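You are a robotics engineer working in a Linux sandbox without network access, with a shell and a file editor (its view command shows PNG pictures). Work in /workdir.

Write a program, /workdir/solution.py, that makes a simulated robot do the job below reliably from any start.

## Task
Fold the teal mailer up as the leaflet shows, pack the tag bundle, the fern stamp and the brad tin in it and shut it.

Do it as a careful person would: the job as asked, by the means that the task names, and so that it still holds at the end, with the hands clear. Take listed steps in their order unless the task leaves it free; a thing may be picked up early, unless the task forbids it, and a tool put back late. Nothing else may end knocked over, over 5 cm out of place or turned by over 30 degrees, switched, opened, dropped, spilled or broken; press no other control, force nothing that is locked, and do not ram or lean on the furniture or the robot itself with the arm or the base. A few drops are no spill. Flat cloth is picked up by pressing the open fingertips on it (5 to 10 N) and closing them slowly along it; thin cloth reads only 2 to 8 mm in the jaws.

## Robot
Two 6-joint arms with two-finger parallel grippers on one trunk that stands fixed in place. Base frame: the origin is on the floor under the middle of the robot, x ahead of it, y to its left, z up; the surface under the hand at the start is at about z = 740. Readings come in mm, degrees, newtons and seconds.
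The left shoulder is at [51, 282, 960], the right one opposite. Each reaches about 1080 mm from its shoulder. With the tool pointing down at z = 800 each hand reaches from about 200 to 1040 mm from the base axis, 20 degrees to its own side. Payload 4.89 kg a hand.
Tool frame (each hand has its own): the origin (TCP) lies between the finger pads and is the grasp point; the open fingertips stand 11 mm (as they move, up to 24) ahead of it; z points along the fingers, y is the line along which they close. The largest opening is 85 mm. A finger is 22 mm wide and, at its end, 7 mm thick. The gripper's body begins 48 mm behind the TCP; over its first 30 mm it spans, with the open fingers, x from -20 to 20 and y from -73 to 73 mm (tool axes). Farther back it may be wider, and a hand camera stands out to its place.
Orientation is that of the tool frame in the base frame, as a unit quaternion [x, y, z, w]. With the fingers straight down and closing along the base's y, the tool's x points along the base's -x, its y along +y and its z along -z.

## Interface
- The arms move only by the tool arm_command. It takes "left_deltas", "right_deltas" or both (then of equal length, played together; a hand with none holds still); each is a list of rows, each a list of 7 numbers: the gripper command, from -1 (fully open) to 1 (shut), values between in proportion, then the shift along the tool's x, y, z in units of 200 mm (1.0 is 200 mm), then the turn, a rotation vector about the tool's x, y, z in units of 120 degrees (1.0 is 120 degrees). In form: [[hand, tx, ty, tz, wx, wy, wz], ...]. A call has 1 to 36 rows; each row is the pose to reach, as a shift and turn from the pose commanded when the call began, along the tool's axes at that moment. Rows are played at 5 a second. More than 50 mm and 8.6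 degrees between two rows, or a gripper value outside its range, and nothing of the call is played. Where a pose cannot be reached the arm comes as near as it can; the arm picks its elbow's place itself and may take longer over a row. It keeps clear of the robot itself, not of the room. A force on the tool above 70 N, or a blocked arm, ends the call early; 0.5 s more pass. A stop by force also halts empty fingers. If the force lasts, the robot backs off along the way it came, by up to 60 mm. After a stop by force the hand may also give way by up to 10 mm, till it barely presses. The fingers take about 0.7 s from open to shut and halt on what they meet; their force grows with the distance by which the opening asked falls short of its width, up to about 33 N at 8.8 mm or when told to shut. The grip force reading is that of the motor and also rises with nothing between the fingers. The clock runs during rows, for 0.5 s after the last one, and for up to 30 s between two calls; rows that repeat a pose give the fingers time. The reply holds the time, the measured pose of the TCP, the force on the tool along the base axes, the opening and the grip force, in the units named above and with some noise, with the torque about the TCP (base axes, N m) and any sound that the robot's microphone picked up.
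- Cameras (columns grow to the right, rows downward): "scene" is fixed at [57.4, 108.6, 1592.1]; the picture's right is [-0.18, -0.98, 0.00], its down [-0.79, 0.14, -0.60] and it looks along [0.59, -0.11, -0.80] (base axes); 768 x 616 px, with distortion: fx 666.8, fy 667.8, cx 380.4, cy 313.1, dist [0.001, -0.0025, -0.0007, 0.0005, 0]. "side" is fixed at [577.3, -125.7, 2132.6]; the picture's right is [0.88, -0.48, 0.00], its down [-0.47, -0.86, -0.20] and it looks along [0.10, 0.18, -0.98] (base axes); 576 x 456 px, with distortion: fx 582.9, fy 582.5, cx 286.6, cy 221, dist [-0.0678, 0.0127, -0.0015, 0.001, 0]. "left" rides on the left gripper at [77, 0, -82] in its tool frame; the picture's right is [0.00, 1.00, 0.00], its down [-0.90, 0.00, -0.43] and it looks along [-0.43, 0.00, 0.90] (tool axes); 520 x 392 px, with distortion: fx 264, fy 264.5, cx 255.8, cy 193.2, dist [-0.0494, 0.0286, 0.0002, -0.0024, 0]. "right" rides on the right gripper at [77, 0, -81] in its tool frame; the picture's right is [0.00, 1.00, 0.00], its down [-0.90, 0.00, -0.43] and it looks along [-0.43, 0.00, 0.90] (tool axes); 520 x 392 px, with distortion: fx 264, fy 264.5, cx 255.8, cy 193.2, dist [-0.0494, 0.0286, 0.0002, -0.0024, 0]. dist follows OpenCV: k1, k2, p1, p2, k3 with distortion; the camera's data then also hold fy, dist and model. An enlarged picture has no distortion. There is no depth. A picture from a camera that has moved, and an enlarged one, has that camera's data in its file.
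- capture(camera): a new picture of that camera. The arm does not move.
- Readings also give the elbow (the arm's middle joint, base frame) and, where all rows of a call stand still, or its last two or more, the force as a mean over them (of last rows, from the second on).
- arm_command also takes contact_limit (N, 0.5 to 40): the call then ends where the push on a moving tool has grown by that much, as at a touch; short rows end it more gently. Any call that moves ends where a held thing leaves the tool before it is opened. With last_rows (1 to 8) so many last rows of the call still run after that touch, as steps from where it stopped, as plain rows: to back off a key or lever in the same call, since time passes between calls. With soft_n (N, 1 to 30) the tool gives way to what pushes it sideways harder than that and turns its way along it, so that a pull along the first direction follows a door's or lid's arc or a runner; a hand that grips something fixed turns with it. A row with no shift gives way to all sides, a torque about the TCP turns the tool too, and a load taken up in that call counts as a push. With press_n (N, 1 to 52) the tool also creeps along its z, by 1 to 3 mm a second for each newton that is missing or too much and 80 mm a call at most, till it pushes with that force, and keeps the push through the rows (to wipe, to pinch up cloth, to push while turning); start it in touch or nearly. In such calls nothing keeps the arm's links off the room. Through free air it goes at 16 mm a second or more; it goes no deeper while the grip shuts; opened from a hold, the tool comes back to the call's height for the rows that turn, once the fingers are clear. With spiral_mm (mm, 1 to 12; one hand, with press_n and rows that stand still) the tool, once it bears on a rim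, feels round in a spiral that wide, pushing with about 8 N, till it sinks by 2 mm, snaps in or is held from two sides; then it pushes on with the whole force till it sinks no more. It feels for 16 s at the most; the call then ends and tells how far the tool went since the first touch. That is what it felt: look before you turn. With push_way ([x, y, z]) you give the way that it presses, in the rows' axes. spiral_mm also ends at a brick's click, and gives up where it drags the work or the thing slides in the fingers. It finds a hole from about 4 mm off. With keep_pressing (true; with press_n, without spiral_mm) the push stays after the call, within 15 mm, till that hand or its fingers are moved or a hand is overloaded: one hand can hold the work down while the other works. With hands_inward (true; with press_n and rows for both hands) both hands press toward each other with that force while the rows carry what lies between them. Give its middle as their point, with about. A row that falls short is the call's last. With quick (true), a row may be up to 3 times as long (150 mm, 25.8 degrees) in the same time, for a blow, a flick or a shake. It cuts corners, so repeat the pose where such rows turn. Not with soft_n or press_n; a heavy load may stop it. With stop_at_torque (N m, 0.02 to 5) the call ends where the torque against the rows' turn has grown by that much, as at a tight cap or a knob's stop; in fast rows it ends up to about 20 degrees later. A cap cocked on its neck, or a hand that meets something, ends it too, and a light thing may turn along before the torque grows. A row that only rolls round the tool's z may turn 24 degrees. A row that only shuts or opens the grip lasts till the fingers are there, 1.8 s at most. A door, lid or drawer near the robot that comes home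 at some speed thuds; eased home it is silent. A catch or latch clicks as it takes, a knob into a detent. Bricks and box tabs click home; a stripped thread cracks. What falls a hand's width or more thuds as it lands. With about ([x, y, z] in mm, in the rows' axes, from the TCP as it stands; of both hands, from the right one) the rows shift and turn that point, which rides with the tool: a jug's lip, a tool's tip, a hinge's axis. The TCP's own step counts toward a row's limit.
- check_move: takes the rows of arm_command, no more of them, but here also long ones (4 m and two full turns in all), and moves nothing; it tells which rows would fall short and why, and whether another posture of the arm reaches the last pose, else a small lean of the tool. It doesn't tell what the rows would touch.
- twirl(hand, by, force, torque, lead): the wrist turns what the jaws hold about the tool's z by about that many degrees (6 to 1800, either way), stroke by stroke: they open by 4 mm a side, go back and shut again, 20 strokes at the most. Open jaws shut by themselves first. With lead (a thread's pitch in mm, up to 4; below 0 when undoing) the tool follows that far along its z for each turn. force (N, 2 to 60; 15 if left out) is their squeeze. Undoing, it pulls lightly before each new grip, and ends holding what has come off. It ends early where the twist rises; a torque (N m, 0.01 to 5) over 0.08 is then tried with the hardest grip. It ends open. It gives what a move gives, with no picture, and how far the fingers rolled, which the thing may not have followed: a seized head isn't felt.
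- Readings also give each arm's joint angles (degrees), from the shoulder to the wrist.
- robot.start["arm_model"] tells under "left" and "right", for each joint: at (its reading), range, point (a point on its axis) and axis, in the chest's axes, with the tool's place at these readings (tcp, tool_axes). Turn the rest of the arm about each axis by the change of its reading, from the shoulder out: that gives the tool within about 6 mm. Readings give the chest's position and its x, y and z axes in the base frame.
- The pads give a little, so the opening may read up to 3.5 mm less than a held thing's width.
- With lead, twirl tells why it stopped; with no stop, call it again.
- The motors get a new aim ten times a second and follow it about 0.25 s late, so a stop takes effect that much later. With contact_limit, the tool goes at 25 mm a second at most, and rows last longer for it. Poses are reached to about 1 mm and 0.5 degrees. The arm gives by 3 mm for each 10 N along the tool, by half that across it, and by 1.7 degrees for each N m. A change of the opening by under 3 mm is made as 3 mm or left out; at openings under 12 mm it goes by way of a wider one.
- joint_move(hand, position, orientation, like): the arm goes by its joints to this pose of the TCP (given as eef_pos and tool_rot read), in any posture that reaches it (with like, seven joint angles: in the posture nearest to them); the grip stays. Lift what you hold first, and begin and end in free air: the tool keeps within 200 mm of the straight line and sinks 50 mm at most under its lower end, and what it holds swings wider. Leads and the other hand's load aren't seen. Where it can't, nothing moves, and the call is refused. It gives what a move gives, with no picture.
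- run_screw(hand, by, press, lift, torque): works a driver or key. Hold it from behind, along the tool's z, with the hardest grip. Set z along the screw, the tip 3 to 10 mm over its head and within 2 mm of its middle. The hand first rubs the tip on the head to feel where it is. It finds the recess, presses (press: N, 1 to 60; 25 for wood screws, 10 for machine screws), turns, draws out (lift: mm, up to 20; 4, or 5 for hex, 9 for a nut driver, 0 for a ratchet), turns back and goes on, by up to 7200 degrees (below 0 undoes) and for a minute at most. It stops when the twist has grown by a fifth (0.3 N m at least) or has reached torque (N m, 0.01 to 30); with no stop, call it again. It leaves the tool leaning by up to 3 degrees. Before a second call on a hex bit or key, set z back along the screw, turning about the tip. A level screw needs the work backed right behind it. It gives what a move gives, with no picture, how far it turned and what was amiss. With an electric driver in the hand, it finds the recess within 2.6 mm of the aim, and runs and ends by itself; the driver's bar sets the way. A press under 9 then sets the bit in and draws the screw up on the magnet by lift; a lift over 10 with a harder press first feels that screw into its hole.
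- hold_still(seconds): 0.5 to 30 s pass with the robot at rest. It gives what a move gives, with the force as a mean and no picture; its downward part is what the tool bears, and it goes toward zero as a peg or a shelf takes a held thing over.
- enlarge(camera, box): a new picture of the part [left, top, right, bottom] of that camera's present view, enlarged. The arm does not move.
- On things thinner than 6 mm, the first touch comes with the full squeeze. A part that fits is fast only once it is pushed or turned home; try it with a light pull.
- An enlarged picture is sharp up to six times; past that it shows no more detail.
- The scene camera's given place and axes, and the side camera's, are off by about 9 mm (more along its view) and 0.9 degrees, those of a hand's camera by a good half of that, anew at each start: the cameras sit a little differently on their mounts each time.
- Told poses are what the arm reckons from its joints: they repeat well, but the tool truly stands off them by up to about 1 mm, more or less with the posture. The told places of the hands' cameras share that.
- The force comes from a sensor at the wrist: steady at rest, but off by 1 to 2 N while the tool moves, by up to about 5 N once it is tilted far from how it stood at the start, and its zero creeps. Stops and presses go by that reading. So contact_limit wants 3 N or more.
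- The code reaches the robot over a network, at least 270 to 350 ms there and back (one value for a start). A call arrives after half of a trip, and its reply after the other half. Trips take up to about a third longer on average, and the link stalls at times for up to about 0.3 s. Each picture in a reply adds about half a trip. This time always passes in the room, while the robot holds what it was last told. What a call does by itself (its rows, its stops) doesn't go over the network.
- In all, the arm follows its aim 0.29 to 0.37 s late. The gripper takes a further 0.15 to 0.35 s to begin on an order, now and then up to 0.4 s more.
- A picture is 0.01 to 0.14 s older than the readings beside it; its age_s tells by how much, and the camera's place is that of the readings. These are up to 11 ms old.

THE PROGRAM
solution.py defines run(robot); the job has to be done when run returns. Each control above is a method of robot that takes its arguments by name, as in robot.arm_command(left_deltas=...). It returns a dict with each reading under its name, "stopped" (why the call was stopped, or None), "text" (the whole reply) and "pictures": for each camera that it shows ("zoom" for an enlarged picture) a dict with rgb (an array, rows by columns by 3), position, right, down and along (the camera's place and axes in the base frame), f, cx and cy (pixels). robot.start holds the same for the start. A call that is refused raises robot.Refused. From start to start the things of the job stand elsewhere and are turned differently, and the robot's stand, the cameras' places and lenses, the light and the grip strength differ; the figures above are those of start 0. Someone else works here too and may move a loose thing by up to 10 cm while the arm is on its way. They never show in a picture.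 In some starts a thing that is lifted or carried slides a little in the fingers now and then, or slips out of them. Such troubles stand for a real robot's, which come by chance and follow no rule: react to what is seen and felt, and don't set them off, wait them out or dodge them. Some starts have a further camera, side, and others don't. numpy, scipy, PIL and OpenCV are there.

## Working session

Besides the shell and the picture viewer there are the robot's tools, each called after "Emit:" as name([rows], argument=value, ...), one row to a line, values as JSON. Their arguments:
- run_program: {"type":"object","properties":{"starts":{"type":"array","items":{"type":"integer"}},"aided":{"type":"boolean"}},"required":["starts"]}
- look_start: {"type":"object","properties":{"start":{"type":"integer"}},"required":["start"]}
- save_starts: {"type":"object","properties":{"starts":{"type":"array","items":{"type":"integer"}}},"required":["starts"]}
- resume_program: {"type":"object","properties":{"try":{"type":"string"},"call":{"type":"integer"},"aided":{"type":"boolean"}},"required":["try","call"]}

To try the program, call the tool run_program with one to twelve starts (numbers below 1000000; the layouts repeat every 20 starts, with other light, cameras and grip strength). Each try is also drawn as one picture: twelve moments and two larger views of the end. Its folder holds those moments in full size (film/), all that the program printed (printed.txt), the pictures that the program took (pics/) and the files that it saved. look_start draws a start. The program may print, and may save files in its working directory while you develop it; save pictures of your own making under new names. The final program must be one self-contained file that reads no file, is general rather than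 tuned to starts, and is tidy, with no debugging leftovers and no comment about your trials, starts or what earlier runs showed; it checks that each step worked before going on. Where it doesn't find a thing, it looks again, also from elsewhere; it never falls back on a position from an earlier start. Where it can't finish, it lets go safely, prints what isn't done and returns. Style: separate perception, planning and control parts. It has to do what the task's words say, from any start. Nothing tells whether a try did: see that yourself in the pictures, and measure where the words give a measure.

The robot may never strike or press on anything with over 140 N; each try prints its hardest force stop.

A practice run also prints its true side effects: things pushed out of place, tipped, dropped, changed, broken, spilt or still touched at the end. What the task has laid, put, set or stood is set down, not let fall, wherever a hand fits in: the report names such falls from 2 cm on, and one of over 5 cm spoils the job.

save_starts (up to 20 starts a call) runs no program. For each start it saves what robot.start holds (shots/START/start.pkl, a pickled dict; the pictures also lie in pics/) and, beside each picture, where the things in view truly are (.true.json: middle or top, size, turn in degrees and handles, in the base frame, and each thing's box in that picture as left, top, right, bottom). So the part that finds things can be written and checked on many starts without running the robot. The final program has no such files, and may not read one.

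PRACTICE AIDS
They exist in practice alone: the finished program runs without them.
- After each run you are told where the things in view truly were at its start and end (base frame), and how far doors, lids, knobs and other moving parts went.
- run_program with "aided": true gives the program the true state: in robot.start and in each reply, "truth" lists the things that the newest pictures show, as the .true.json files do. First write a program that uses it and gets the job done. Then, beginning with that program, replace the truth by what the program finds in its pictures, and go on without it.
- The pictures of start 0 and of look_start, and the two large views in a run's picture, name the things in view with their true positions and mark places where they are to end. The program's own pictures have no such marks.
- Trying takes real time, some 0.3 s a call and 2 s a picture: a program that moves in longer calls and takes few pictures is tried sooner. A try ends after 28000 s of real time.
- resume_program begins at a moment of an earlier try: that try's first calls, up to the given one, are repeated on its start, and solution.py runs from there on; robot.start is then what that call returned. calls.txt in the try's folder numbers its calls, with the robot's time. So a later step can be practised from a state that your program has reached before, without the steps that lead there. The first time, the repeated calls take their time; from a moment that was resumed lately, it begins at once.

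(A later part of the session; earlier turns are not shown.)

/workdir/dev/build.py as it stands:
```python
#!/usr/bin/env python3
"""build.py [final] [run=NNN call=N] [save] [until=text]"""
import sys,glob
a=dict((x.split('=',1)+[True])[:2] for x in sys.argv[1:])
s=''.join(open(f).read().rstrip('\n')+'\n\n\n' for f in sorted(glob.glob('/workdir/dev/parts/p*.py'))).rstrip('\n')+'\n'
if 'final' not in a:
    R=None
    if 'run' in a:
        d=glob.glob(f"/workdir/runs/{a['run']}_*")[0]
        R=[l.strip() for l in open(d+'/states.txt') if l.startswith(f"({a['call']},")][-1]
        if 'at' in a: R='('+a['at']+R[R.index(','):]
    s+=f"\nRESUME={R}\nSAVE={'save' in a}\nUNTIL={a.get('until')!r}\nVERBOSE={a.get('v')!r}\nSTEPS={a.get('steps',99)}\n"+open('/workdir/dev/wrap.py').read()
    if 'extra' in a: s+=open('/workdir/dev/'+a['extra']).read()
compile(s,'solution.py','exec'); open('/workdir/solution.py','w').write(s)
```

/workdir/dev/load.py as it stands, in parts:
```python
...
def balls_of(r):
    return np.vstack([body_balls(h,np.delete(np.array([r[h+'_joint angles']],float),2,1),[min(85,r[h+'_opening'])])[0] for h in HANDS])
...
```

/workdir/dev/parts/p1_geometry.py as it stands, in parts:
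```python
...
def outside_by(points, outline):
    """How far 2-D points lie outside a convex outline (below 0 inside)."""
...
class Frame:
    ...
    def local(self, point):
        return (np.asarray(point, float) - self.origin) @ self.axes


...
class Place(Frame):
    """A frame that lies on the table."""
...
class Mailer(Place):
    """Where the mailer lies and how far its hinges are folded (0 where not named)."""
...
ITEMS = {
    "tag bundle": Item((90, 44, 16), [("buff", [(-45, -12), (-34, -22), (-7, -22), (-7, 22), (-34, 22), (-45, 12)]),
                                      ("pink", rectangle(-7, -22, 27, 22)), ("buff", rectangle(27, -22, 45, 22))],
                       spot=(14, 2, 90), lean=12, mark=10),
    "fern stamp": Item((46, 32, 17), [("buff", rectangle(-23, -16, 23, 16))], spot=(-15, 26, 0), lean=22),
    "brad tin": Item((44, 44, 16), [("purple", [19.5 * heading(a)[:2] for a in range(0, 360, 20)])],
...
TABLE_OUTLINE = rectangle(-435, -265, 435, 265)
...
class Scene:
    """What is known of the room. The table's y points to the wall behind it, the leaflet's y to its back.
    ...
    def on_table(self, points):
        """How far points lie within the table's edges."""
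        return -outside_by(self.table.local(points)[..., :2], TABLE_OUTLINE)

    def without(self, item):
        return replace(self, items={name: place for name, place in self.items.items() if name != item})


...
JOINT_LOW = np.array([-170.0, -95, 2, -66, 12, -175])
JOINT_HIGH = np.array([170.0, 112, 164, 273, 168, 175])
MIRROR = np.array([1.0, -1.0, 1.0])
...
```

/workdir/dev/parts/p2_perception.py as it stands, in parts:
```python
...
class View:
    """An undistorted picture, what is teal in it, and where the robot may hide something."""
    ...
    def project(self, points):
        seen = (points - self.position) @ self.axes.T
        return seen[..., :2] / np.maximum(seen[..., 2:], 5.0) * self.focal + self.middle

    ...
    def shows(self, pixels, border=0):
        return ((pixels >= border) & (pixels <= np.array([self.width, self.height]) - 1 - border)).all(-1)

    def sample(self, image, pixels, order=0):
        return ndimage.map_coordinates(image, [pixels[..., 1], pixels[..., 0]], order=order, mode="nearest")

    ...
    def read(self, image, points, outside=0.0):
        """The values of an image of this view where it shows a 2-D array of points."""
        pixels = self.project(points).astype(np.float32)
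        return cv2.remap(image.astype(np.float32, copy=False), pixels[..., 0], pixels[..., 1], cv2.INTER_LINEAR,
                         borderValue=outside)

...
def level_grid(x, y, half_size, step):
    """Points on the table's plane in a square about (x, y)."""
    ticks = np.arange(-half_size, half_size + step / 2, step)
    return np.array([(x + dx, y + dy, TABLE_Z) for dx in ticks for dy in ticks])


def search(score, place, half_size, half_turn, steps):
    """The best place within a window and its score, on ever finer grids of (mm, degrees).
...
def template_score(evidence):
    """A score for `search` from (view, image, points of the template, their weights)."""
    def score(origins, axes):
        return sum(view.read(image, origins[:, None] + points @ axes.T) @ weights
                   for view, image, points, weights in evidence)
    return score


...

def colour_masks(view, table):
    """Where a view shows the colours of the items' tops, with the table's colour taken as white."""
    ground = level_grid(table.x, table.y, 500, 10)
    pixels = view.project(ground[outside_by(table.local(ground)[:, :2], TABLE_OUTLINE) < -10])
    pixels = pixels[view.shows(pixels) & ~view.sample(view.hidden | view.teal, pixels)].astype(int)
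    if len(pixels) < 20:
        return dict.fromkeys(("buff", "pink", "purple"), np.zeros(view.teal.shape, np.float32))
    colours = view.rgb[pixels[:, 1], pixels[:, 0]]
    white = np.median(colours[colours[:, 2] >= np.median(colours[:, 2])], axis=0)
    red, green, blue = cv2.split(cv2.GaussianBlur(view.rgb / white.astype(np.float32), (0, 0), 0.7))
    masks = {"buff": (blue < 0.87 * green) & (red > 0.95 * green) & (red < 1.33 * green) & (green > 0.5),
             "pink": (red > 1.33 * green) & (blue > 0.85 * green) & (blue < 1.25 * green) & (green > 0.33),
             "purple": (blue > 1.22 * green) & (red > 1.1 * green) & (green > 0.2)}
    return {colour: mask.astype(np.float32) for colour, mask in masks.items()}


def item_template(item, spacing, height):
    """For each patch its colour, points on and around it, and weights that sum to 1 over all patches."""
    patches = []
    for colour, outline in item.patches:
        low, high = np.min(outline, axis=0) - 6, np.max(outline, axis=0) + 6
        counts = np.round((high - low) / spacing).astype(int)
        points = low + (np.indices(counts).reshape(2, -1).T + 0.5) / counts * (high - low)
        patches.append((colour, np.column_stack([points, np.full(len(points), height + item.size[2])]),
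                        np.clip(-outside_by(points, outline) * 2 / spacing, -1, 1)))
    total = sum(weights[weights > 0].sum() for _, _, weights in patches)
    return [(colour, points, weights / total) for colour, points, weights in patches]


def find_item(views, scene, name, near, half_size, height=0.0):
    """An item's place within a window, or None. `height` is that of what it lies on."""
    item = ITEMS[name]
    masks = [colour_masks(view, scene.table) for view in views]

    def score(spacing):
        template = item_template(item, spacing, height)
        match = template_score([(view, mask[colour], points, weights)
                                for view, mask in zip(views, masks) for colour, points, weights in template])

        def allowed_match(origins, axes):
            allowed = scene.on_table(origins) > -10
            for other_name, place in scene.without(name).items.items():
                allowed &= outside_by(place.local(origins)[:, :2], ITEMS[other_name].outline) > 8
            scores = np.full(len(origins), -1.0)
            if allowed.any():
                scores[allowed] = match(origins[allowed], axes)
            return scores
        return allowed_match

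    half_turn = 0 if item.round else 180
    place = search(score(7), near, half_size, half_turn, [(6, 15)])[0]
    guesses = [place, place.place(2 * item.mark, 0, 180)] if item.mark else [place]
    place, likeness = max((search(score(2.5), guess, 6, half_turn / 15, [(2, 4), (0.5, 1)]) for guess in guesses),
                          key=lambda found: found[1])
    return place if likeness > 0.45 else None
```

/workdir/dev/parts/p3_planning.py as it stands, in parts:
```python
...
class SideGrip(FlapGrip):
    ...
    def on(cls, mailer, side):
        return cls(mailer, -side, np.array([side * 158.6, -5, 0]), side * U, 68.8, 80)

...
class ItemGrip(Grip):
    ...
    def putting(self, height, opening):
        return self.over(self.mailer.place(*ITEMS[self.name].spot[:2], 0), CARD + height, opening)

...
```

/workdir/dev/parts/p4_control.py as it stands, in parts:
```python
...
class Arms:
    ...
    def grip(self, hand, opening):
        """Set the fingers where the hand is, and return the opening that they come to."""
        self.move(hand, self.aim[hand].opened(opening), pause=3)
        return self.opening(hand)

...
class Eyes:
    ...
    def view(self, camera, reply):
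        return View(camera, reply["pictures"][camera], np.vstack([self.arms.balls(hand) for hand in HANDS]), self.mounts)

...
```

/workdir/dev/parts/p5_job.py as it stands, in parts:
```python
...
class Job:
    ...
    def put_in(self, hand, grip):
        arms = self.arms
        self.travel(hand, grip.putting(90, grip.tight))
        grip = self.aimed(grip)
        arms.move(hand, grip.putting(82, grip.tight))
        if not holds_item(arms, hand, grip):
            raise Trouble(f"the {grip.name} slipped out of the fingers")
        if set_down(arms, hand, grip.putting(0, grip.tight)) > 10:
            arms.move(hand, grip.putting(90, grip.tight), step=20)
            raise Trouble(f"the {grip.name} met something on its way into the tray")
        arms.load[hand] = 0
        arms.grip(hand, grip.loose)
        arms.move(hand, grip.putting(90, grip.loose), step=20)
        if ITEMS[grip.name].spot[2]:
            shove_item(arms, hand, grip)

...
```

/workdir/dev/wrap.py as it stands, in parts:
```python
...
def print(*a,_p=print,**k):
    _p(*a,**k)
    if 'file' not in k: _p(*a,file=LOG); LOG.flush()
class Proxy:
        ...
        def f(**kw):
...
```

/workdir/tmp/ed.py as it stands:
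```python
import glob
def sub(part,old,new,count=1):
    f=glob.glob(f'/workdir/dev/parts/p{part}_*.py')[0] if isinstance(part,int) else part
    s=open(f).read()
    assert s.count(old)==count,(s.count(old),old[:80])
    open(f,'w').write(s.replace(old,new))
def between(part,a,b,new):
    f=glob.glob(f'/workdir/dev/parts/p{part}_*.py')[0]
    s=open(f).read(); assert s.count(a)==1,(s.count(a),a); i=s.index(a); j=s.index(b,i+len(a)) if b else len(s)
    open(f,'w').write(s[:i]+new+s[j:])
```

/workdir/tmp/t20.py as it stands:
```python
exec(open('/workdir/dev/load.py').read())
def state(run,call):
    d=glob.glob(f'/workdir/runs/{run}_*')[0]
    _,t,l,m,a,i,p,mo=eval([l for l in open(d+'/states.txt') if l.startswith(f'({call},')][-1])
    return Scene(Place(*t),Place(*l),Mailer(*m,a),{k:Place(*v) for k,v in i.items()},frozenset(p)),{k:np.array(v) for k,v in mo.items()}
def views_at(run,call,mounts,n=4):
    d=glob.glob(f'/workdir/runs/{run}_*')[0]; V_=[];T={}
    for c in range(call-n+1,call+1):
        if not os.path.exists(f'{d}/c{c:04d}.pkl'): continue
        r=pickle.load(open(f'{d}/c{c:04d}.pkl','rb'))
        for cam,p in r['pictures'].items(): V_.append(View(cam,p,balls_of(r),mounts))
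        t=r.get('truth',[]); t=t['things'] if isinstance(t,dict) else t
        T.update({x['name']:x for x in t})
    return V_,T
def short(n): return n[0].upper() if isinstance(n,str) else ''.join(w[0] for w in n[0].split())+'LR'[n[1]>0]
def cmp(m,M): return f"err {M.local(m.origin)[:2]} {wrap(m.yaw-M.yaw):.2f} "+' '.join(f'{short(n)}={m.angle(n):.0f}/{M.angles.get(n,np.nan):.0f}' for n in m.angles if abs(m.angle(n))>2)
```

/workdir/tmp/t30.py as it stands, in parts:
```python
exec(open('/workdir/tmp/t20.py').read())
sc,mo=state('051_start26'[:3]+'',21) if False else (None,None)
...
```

View /workdir/tmp/o.png

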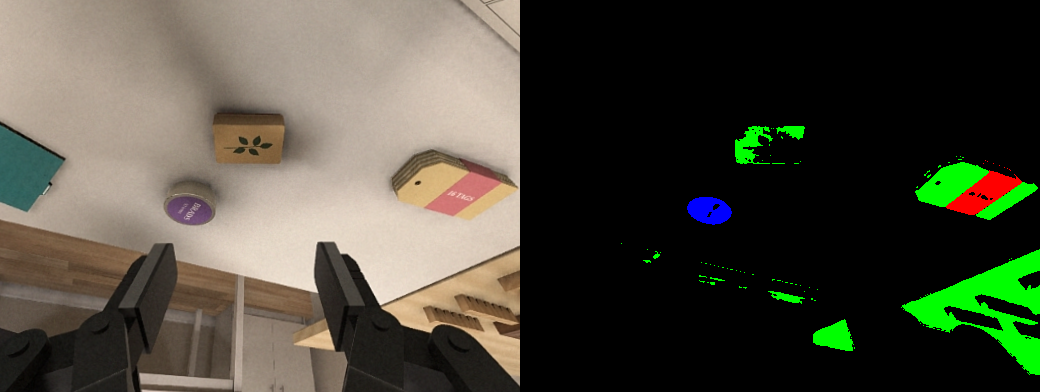

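```bash
cd /workdir; cat > tmp/e1.py <<'E'
exec(open('/workdir/tmp/ed.py').read())
between(2,'def colour_masks(view, table):','def item_template','''def colour_masks(view, table):
    """Where a view shows the colours of the items' tops, with the table's colour taken as white.

    Only brightness tells a top from the sides under it, so there is one set of masks for each depth of shade.
    """
    ground = level_grid(table.x, table.y, 500, 10)
    pixels = view.project(ground[outside_by(table.local(ground)[:, :2], TABLE_OUTLINE) < -10])
    pixels = pixels[view.shows(pixels) & ~view.sample(view.hidden | view.teal, pixels)].astype(int)
    colours = view.rgb[pixels[:, 1], pixels[:, 0]] if len(pixels) > 20 else np.full((1, 3), np.inf)
    white = np.median(colours[colours[:, 2] >= np.median(colours[:, 2])], axis=0)
    red, green, blue = cv2.split(cv2.GaussianBlur(view.rgb / white.astype(np.float32), (0, 0), 0.7))
    hues = {"buff": ((blue < 0.87 * green) & (red > 0.95 * green) & (red < 1.33 * green), 0.5),
            "pink": ((red > 1.33 * green) & (blue > 0.85 * green) & (blue < 1.25 * green), 0.33),
            "purple": ((blue > 1.22 * green) & (red > 1.1 * green), 0.2)}
    return [{colour: (hue & (green > light * least)).astype(np.float32) for colour, (hue, least) in hues.items()}
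            for light in (1.0, 0.75, 0.55)]


''')
between(2,'def find_item(views',None,'''def find_item(views, scene, name, near, half_size, height=0.0):
    """An item's place within a window, or None. `height` is that of what it lies on."""
    item = ITEMS[name]
    masks = [colour_masks(view, scene.table) for view in views]

    def score(spacing, shades):
        template = item_template(item, spacing, height)
        matches = [[template_score([(view, mask[colour], points, weights) for colour, points, weights in template])
                    for mask in by_shade[shades]] for view, by_shade in zip(views, masks)]

        def allowed_match(origins, axes):
            allowed = scene.on_table(origins) > -10
            for other_name, place in scene.without(name).items.items():
                allowed &= outside_by(place.local(origins)[:, :2], ITEMS[other_name].outline) > 8
            scores = np.full(len(origins), -1.0)
            if allowed.any():
                scores[allowed] = sum(np.max([match(origins[allowed], axes) for match in by_shade], axis=0)
                                      for by_shade in matches)
            return scores
        return allowed_match

    half_turn = 0 if item.round else 180
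    place = search(score(7, slice(1, 2) if half_size > 150 else slice(None)), near, half_size, half_turn, [(6, 15)])[0]
    guesses = [place, place.place(2 * item.mark, 0, 180)] if item.mark else [place]
    fine = score(2.5, slice(None))
    place, likeness = max((search(fine, guess, 6, half_turn / 15, [(2, 4), (0.5, 1)]) for guess in guesses),
                          key=lambda found: found[1])
    find_item.last = likeness
    return place if likeness > 0.45 else None
''')
sub(1,'JOINT_HIGH = np.array([170.0, 112, 164, 273, 168, 175])','JOINT_HIGH = np.array([170.0, 112, 158, 273, 168, 175])')
sub(5,'grip.putting(0, grip.tight)) > 10:','grip.putting(0, grip.tight)) > 14:')
E
python3 tmp/e1.py
cat > tmp/t31.py <<'E'
exec(open('/workdir/tmp/t20.py').read())
import warnings; warnings.simplefilter('error')
for n in range(21,27):
    d=f'/workdir/runs/051_start{n}'
    _,t,l,m,a,i,p,mo=eval(open(d+'/states.txt').readline())
    sc=Scene(Place(*t),Place(*l),Mailer(*m,a),{k:Place(*v) for k,v in i.items()},frozenset(p)); mo={k:np.array(v) for k,v in mo.items()}
    fs=sorted(int(f[-8:-4]) for f in glob.glob(d+'/c0*.pkl')); out=[]
    for c in fs:
        if c-1 in fs and c+1 not in fs and c-2 in fs and c-4 not in fs or (c-1 not in fs and c+1 not in fs):
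            single=c-1 not in fs
            vs,T=views_at(f'051_start{n}'[:0]+'051',c,mo,1) if False else (None,None)
            vs=[];T={}
            for k in ([c] if single else [x for x in range(c-3,c+1) if x in fs]):
                r=pickle.load(open(f'{d}/c{k:04d}.pkl','rb'))
                vs+=[View(cam,p,balls_of(r),mo) for cam,p in r['pictures'].items()]
                t=r.get('truth',[]); t=t['things'] if isinstance(t,dict) else t; T.update({x['name']:x for x in t})
            for name in ITEMS:
                if name in T and T[name]['centre'][2]<750:
                    tp=Place(*T[name]['centre'][:2],T[name]['yaw'])
                    if single and np.linalg.norm(vs[0].position-tp.origin)>260: continue
                    t0=time.time(); f=find_item(vs,sc.without('x') if single else replace(sc,items={}),name,tp if single else sc.table,18 if single else 500)
                    out.append(f"{'S' if single else 'G'}{name[0]} {find_item.last:.2f} "+(f"{np.hypot(f.x-tp.x,f.y-tp.y):.1f}" if f else 'NONE'))
    print(n,' | '.join(out),round(time.time()-t0,1))
E
python3 tmp/t31.py
```

```text
Still running in the background as job /tmp/bash_jobs.1000/56bac0768a92 (pid 6377).< truncated: earlier output is in /tmp/bash_jobs.1000/56bac0768a92/stderr >
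t24/c0091.pkl'>
Exception ignored in: <_io.FileIO name='/workdir/runs/051_start24/c0095.pkl' mode='rb' closefd=True>
Traceback (most recent call last):
  File "/workdir/tmp/t31.py", line 14, in <module>
    r=pickle.load(open(f'{d}/c{k:04d}.pkl','rb'))
ResourceWarning: unclosed file <_io.BufferedReader name='/workdir/runs/051_start24/c0095.pkl'>
Exception ignored in: <_io.FileIO name='/workdir/runs/051_start24/c0101.pkl' mode='rb' closefd=True>
Traceback (most recent call last):
  File "/workdir/tmp/t31.py", line 14, in <module>
    r=pickle.load(open(f'{d}/c{k:04d}.pkl','rb'))
ResourceWarning: unclosed file <_io.BufferedReader name='/workdir/runs/051_start24/c0101.pkl'>
Exception ignored in: <_io.FileIO name='/workdir/runs/051_start24/c0112.pkl' mode='rb' closefd=True>
Traceback (most recent call last):
  File "/workdir/tmp/t31.py", line 14, in <module>
    r=pickle.load(open(f'{d}/c{k:04d}.pkl','rb'))
ResourceWarning: unclosed file <_io.BufferedReader name='/workdir/runs/051_start24/c0112.pkl'>
Exception ignored in: <_io.FileIO name='/workdir/runs/051_start24/c0113.pkl' mode='rb' closefd=True>
Traceback (most recent call last):
  File "/workdir/tmp/t31.py", line 14, in <module>
    r=pickle.load(open(f'{d}/c{k:04d}.pkl','rb'))
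ResourceWarning: unclosed file <_io.BufferedReader name='/workdir/runs/051_start24/c0113.pkl'>
Exception ignored in: <_io.FileIO name='/workdir/runs/051_start24/c0114.pkl' mode='rb' closefd=True>
Traceback (most recent call last):
  File "/workdir/tmp/t31.py", line 14, in <module>
    r=pickle.load(open(f'{d}/c{k:04d}.pkl','rb'))
ResourceWarning: unclosed file <_io.BufferedReader name='/workdir/runs/051_start24/c0114.pkl'>
Exception ignored in: <_io.FileIO name='/workdir/runs/051_start24/c0115.pkl' mode='rb' closefd=True>
Traceback (most recent call last):
  File "/workdir/tmp/t31.py", line 14, in <module>
    r=pickle.load(open(f'{d}/c{k:04d}.pkl','rb'))
ResourceWarning: unclosed file <_io.BufferedReader name='/workdir/runs/051_start24/c0115.pkl'>
Exception ignored in: <_io.FileIO name='/workdir/runs/051_start24/c0120.pkl' mode='rb' closefd=True>
Traceback (most recent call last):
  File "/workdir/tmp/t31.py", line 14, in <module>
    r=pickle.load(open(f'{d}/c{k:04d}.pkl','rb'))
ResourceWarning: unclosed file <_io.BufferedReader name='/workdir/runs/051_start24/c0120.pkl'>
Exception ignored in: <_io.FileIO name='/workdir/runs/051_start24/c0126.pkl' mode='rb' closefd=True>
Traceback (most recent call last):
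  File "/workdir/tmp/t31.py", line 14, in <module>
    r=pickle.load(open(f'{d}/c{k:04d}.pkl','rb'))
ResourceWarning: unclosed file <_io.BufferedReader name='/workdir/runs/051_start24/c0126.pkl'>
Exception ignored in: <_io.FileIO name='/workdir/runs/051_start24/c0138.pkl' mode='rb' closefd=True>
Traceback (most recent call last):
  File "/workdir/tmp/t31.py", line 14, in <module>
    r=pickle.load(open(f'{d}/c{k:04d}.pkl','rb'))
ResourceWarning: unclosed file <_io.BufferedReader name='/workdir/runs/051_start24/c0138.pkl'>
Exception ignored in: <_io.FileIO name='/workdir/runs/051_start24/c0139.pkl' mode='rb' closefd=True>
Traceback (most recent call last):
  File "/workdir/tmp/t31.py", line 14, in <module>
    r=pickle.load(open(f'{d}/c{k:04d}.pkl','rb'))
ResourceWarning: unclosed file <_io.BufferedReader name='/workdir/runs/051_start24/c0139.pkl'>
Exception ignored in: <_io.FileIO name='/workdir/runs/051_start24/c0140.pkl' mode='rb' closefd=True>
Traceback (most recent call last):
  File "/workdir/tmp/t31.py", line 14, in <module>
    r=pickle.load(open(f'{d}/c{k:04d}.pkl','rb'))
ResourceWarning: unclosed file <_io.BufferedReader name='/workdir/runs/051_start24/c0140.pkl'>
Exception ignored in: <_io.FileIO name='/workdir/runs/051_start24/c0141.pkl' mode='rb' closefd=True>
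Traceback (most recent call last):
  File "/workdir/tmp/t31.py", line 14, in <module>
    r=pickle.load(open(f'{d}/c{k:04d}.pkl','rb'))
ResourceWarning: unclosed file <_io.BufferedReader name='/workdir/runs/051_start24/c0141.pkl'>
```

```bash
cat /tmp/bash_jobs.1000/56bac0768a92/stdout; sleep 200; cat /tmp/bash_jobs.1000/56bac0768a92/stdout
```

```text
(no output)
```

```bash
cat /tmp/bash_jobs.1000/56bac0768a92/stdout; grep -v -e ResourceW -e pickle -e Traceback -e 'Exception ignored' -e 't31.py' /tmp/bash_jobs.1000/56bac0768a92/stderr | head; cd /workdir; python3 dev/build.py save
```

```text
21 Gt 2.79 1.9 | Gf 3.75 0.8 | Gb 2.03 0.8 | St 0.96 1.6 | Gt 2.51 1.8 | Gf 2.73 0.8 | Gb 1.76 1.5 | Sf 0.96 1.0 | Sb 0.92 3.0 | Gt 2.51 1.8 | Gf 2.74 1.8 | Gb 1.73 1.5 | Sb 0.86 2.1 | Gt 2.43 1.8 | Gf 2.82 1.5 | Gb 1.70 1.5 | St 0.96 1.1 | Gt 2.48 1.3 | Gf 2.75 1.8 | Gb 1.73 1.5 | Sf 0.95 1.1 | Gt 2.47 1.3 | Gf 2.79 1.5 | Gb 1.74 1.1 | Sb 0.88 2.1 | Gt 2.50 1.3 | Gf 2.70 1.9 | Gb 1.67 1.3 0.3
22 Gt 2.59 2.9 | Gf 2.58 169.7 | Gb 3.11 0.9 | St 0.95 2.5 | Sb 0.90 1.5 | Gt 2.63 2.9 | Gf 2.93 9.2 | Gb 2.46 0.9 | St 0.48 18.1 | Sf 0.94 2.1 | Gt 2.61 2.9 | Gf 3.64 3.0 | Gb 2.46 0.9 | Sb 0.87 2.2 | Gt 2.63 2.9 | Gf 3.66 2.8 | Gb 2.39 1.0 | St 0.96 1.1 | Sb 0.91 1.1 | Gt 2.64 2.3 | Gf 3.60 3.0 | Gb 2.44 1.0 | St 0.51 18.2 | Sf 0.95 2.2 | Gt 2.65 2.3 | Gf 3.67 3.4 | Gb 2.42 1.0 | Sb 0.86 2.7 | Gt 2.64 2.3 | Gf 3.67 3.0 | Gb 2.43 1.0 0.3
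23 Gt 2.82 4.3 | Gf 3.75 2.3 | Gb 2.69 0.9 | St 0.97 1.6 | Sf 0.68 12.0 | Sb 0.90 0.5 | Sf 0.00 NONE | Gt 2.71 3.6 | Gf 3.02 2.4 | Gb 2.62 0.9 | St 0.94 2.5 | Sf 0.96 1.6 | Gt 2.71 3.6 | Gf 2.99 1.9 | Gb 2.62 0.9 | St 0.70 3.6 | Sf 0.28 NONE | Sb 0.88 1.1 | Gt 2.73 4.1 | Gf 3.00 1.9 | Gb 2.63 1.2 | St 0.97 2.7 | Sf 0.71 10.0 | Sb 0.91 0.0 | Sf 0.00 NONE | Gt 2.72 3.4 | Gf 3.02 2.4 | Gb 2.64 1.2 | St 0.92 1.4 | Sf 0.97 2.2 | Gt 2.71 3.4 | Gf 3.02 1.9 | Gb 2.64 1.2 | St 0.68 3.5 | Sf 0.30 NONE | Sb 0.89 1.0 | Gt 2.72 3.4 | Gf 3.05 1.9 | Gb 2.68 1.2 0.3
24 Gt 2.74 2.4 | Gf 2.66 130.5 | Gb 2.54 1.0 | St 0.97 2.1 | Sf 0.96 1.5 | Sb 0.88 0.5 | Gt 3.10 1.9 | Gf 3.38 131.8 | Gb 3.43 1.3 | St 0.89 2.2 | Sf 0.97 2.2 | Sb 0.89 1.8 | Gt 1.85 2.2 | Gf 1.77 170.8 | Gb 1.52 1.0 | Gt 3.11 1.5 | Gf 3.38 171.5 | Gb 3.40 1.3 | St 0.50 18.2 | Sf 0.93 2.1 | Sb 0.91 1.0 | Gt 3.09 2.2 | Gf 3.39 171.5 | Gb 3.39 1.8 | St 0.96 1.5 | Sb 0.89 0.7 | Gt 3.15 2.6 | Gf 3.42 171.1 | Gb 3.42 1.8 | Sf 0.97 2.7 | Sb 0.92 1.0 | Gt 3.13 2.2 | Gf 3.40 171.1 | Gb 3.40 1.8 | St 0.94 1.1 | Sf 0.96 1.1 | Sb 0.86 1.1 | Gt 3.13 2.2 | Gf 3.41 171.1 | Gb 3.37 1.2 0.3
25 Gt 2.80 1.4 | Gf 3.58 1.4 | Gb 2.95 1.3 | St 0.95 1.0 | Sf 0.80 7.9 | Sb 0.38 NONE | Sf 0.00 NONE | Gt 2.54 0.7 | Gf 3.69 0.6 | Gb 1.75 1.6 | St 0.63 18.2 | Sf 0.96 2.2 | Gt 2.54 0.7 | Gf 3.64 1.6 | Gb 1.75 1.6 | Sb 0.79 1.1 | Gt 2.53 1.2 | Gf 3.64 1.6 | Gb 1.76 1.3 | St 0.94 0.0 | Sf 0.78 7.6 | Sb 0.51 1.6 | Sf 0.00 NONE | Gt 2.48 1.4 | Gf 3.65 1.6 | Gb 1.76 1.3 | St 0.66 17.4 | Sf 0.97 1.8 | Gt 2.52 1.4 | Gf 3.67 1.2 | Gb 1.77 1.3 | Sb 0.87 1.1 | Gt 2.52 1.4 | Gf 3.67 1.2 | Gb 1.75 1.6 0.4
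26 Gt 3.49 1.4 | Gf 3.29 146.9 | Gb 2.20 0.9 | St 0.97 1.5 | Sf 0.00 NONE | Sb 0.00 NONE | Gt 2.37 0.7 | Gf 3.76 1.6 | Gb 2.81 0.9 | Gt 2.35 0.9 | Gf 3.75 1.6 | Gb 2.84 0.3 | Sf 0.93 3.5 | Sb 0.89 1.0 | Gt 2.33 0.7 | Gf 3.76 1.4 | Gb 2.85 1.4 | St 0.97 2.1 | Sf 0.00 NONE | Sb 0.00 NONE | Gt 2.42 1.5 | Gf 3.76 1.4 | Gb 2.83 1.3 | Gt 2.37 1.5 | Gf 3.76 1.4 | Gb 2.84 1.3 | Sf 0.93 3.6 | Sb 0.90 1.6 | Gt 2.39 1.5 | Gf 3.75 1.6 | Gb 2.84 1.7 0.3
    _,t,l,m,a,i,p,mo=eval(open(d+'/states.txt').readline())
    _,t,l,m,a,i,p,mo=eval(open(d+'/states.txt').readline())
    _,t,l,m,a,i,p,mo=eval(open(d+'/states.txt').readline())
    _,t,l,m,a,i,p,mo=eval(open(d+'/states.txt').readline())
    _,t,l,m,a,i,p,mo=eval(open(d+'/states.txt').readline())
    _,t,l,m,a,i,p,mo=eval(open(d+'/states.txt').readline())
```

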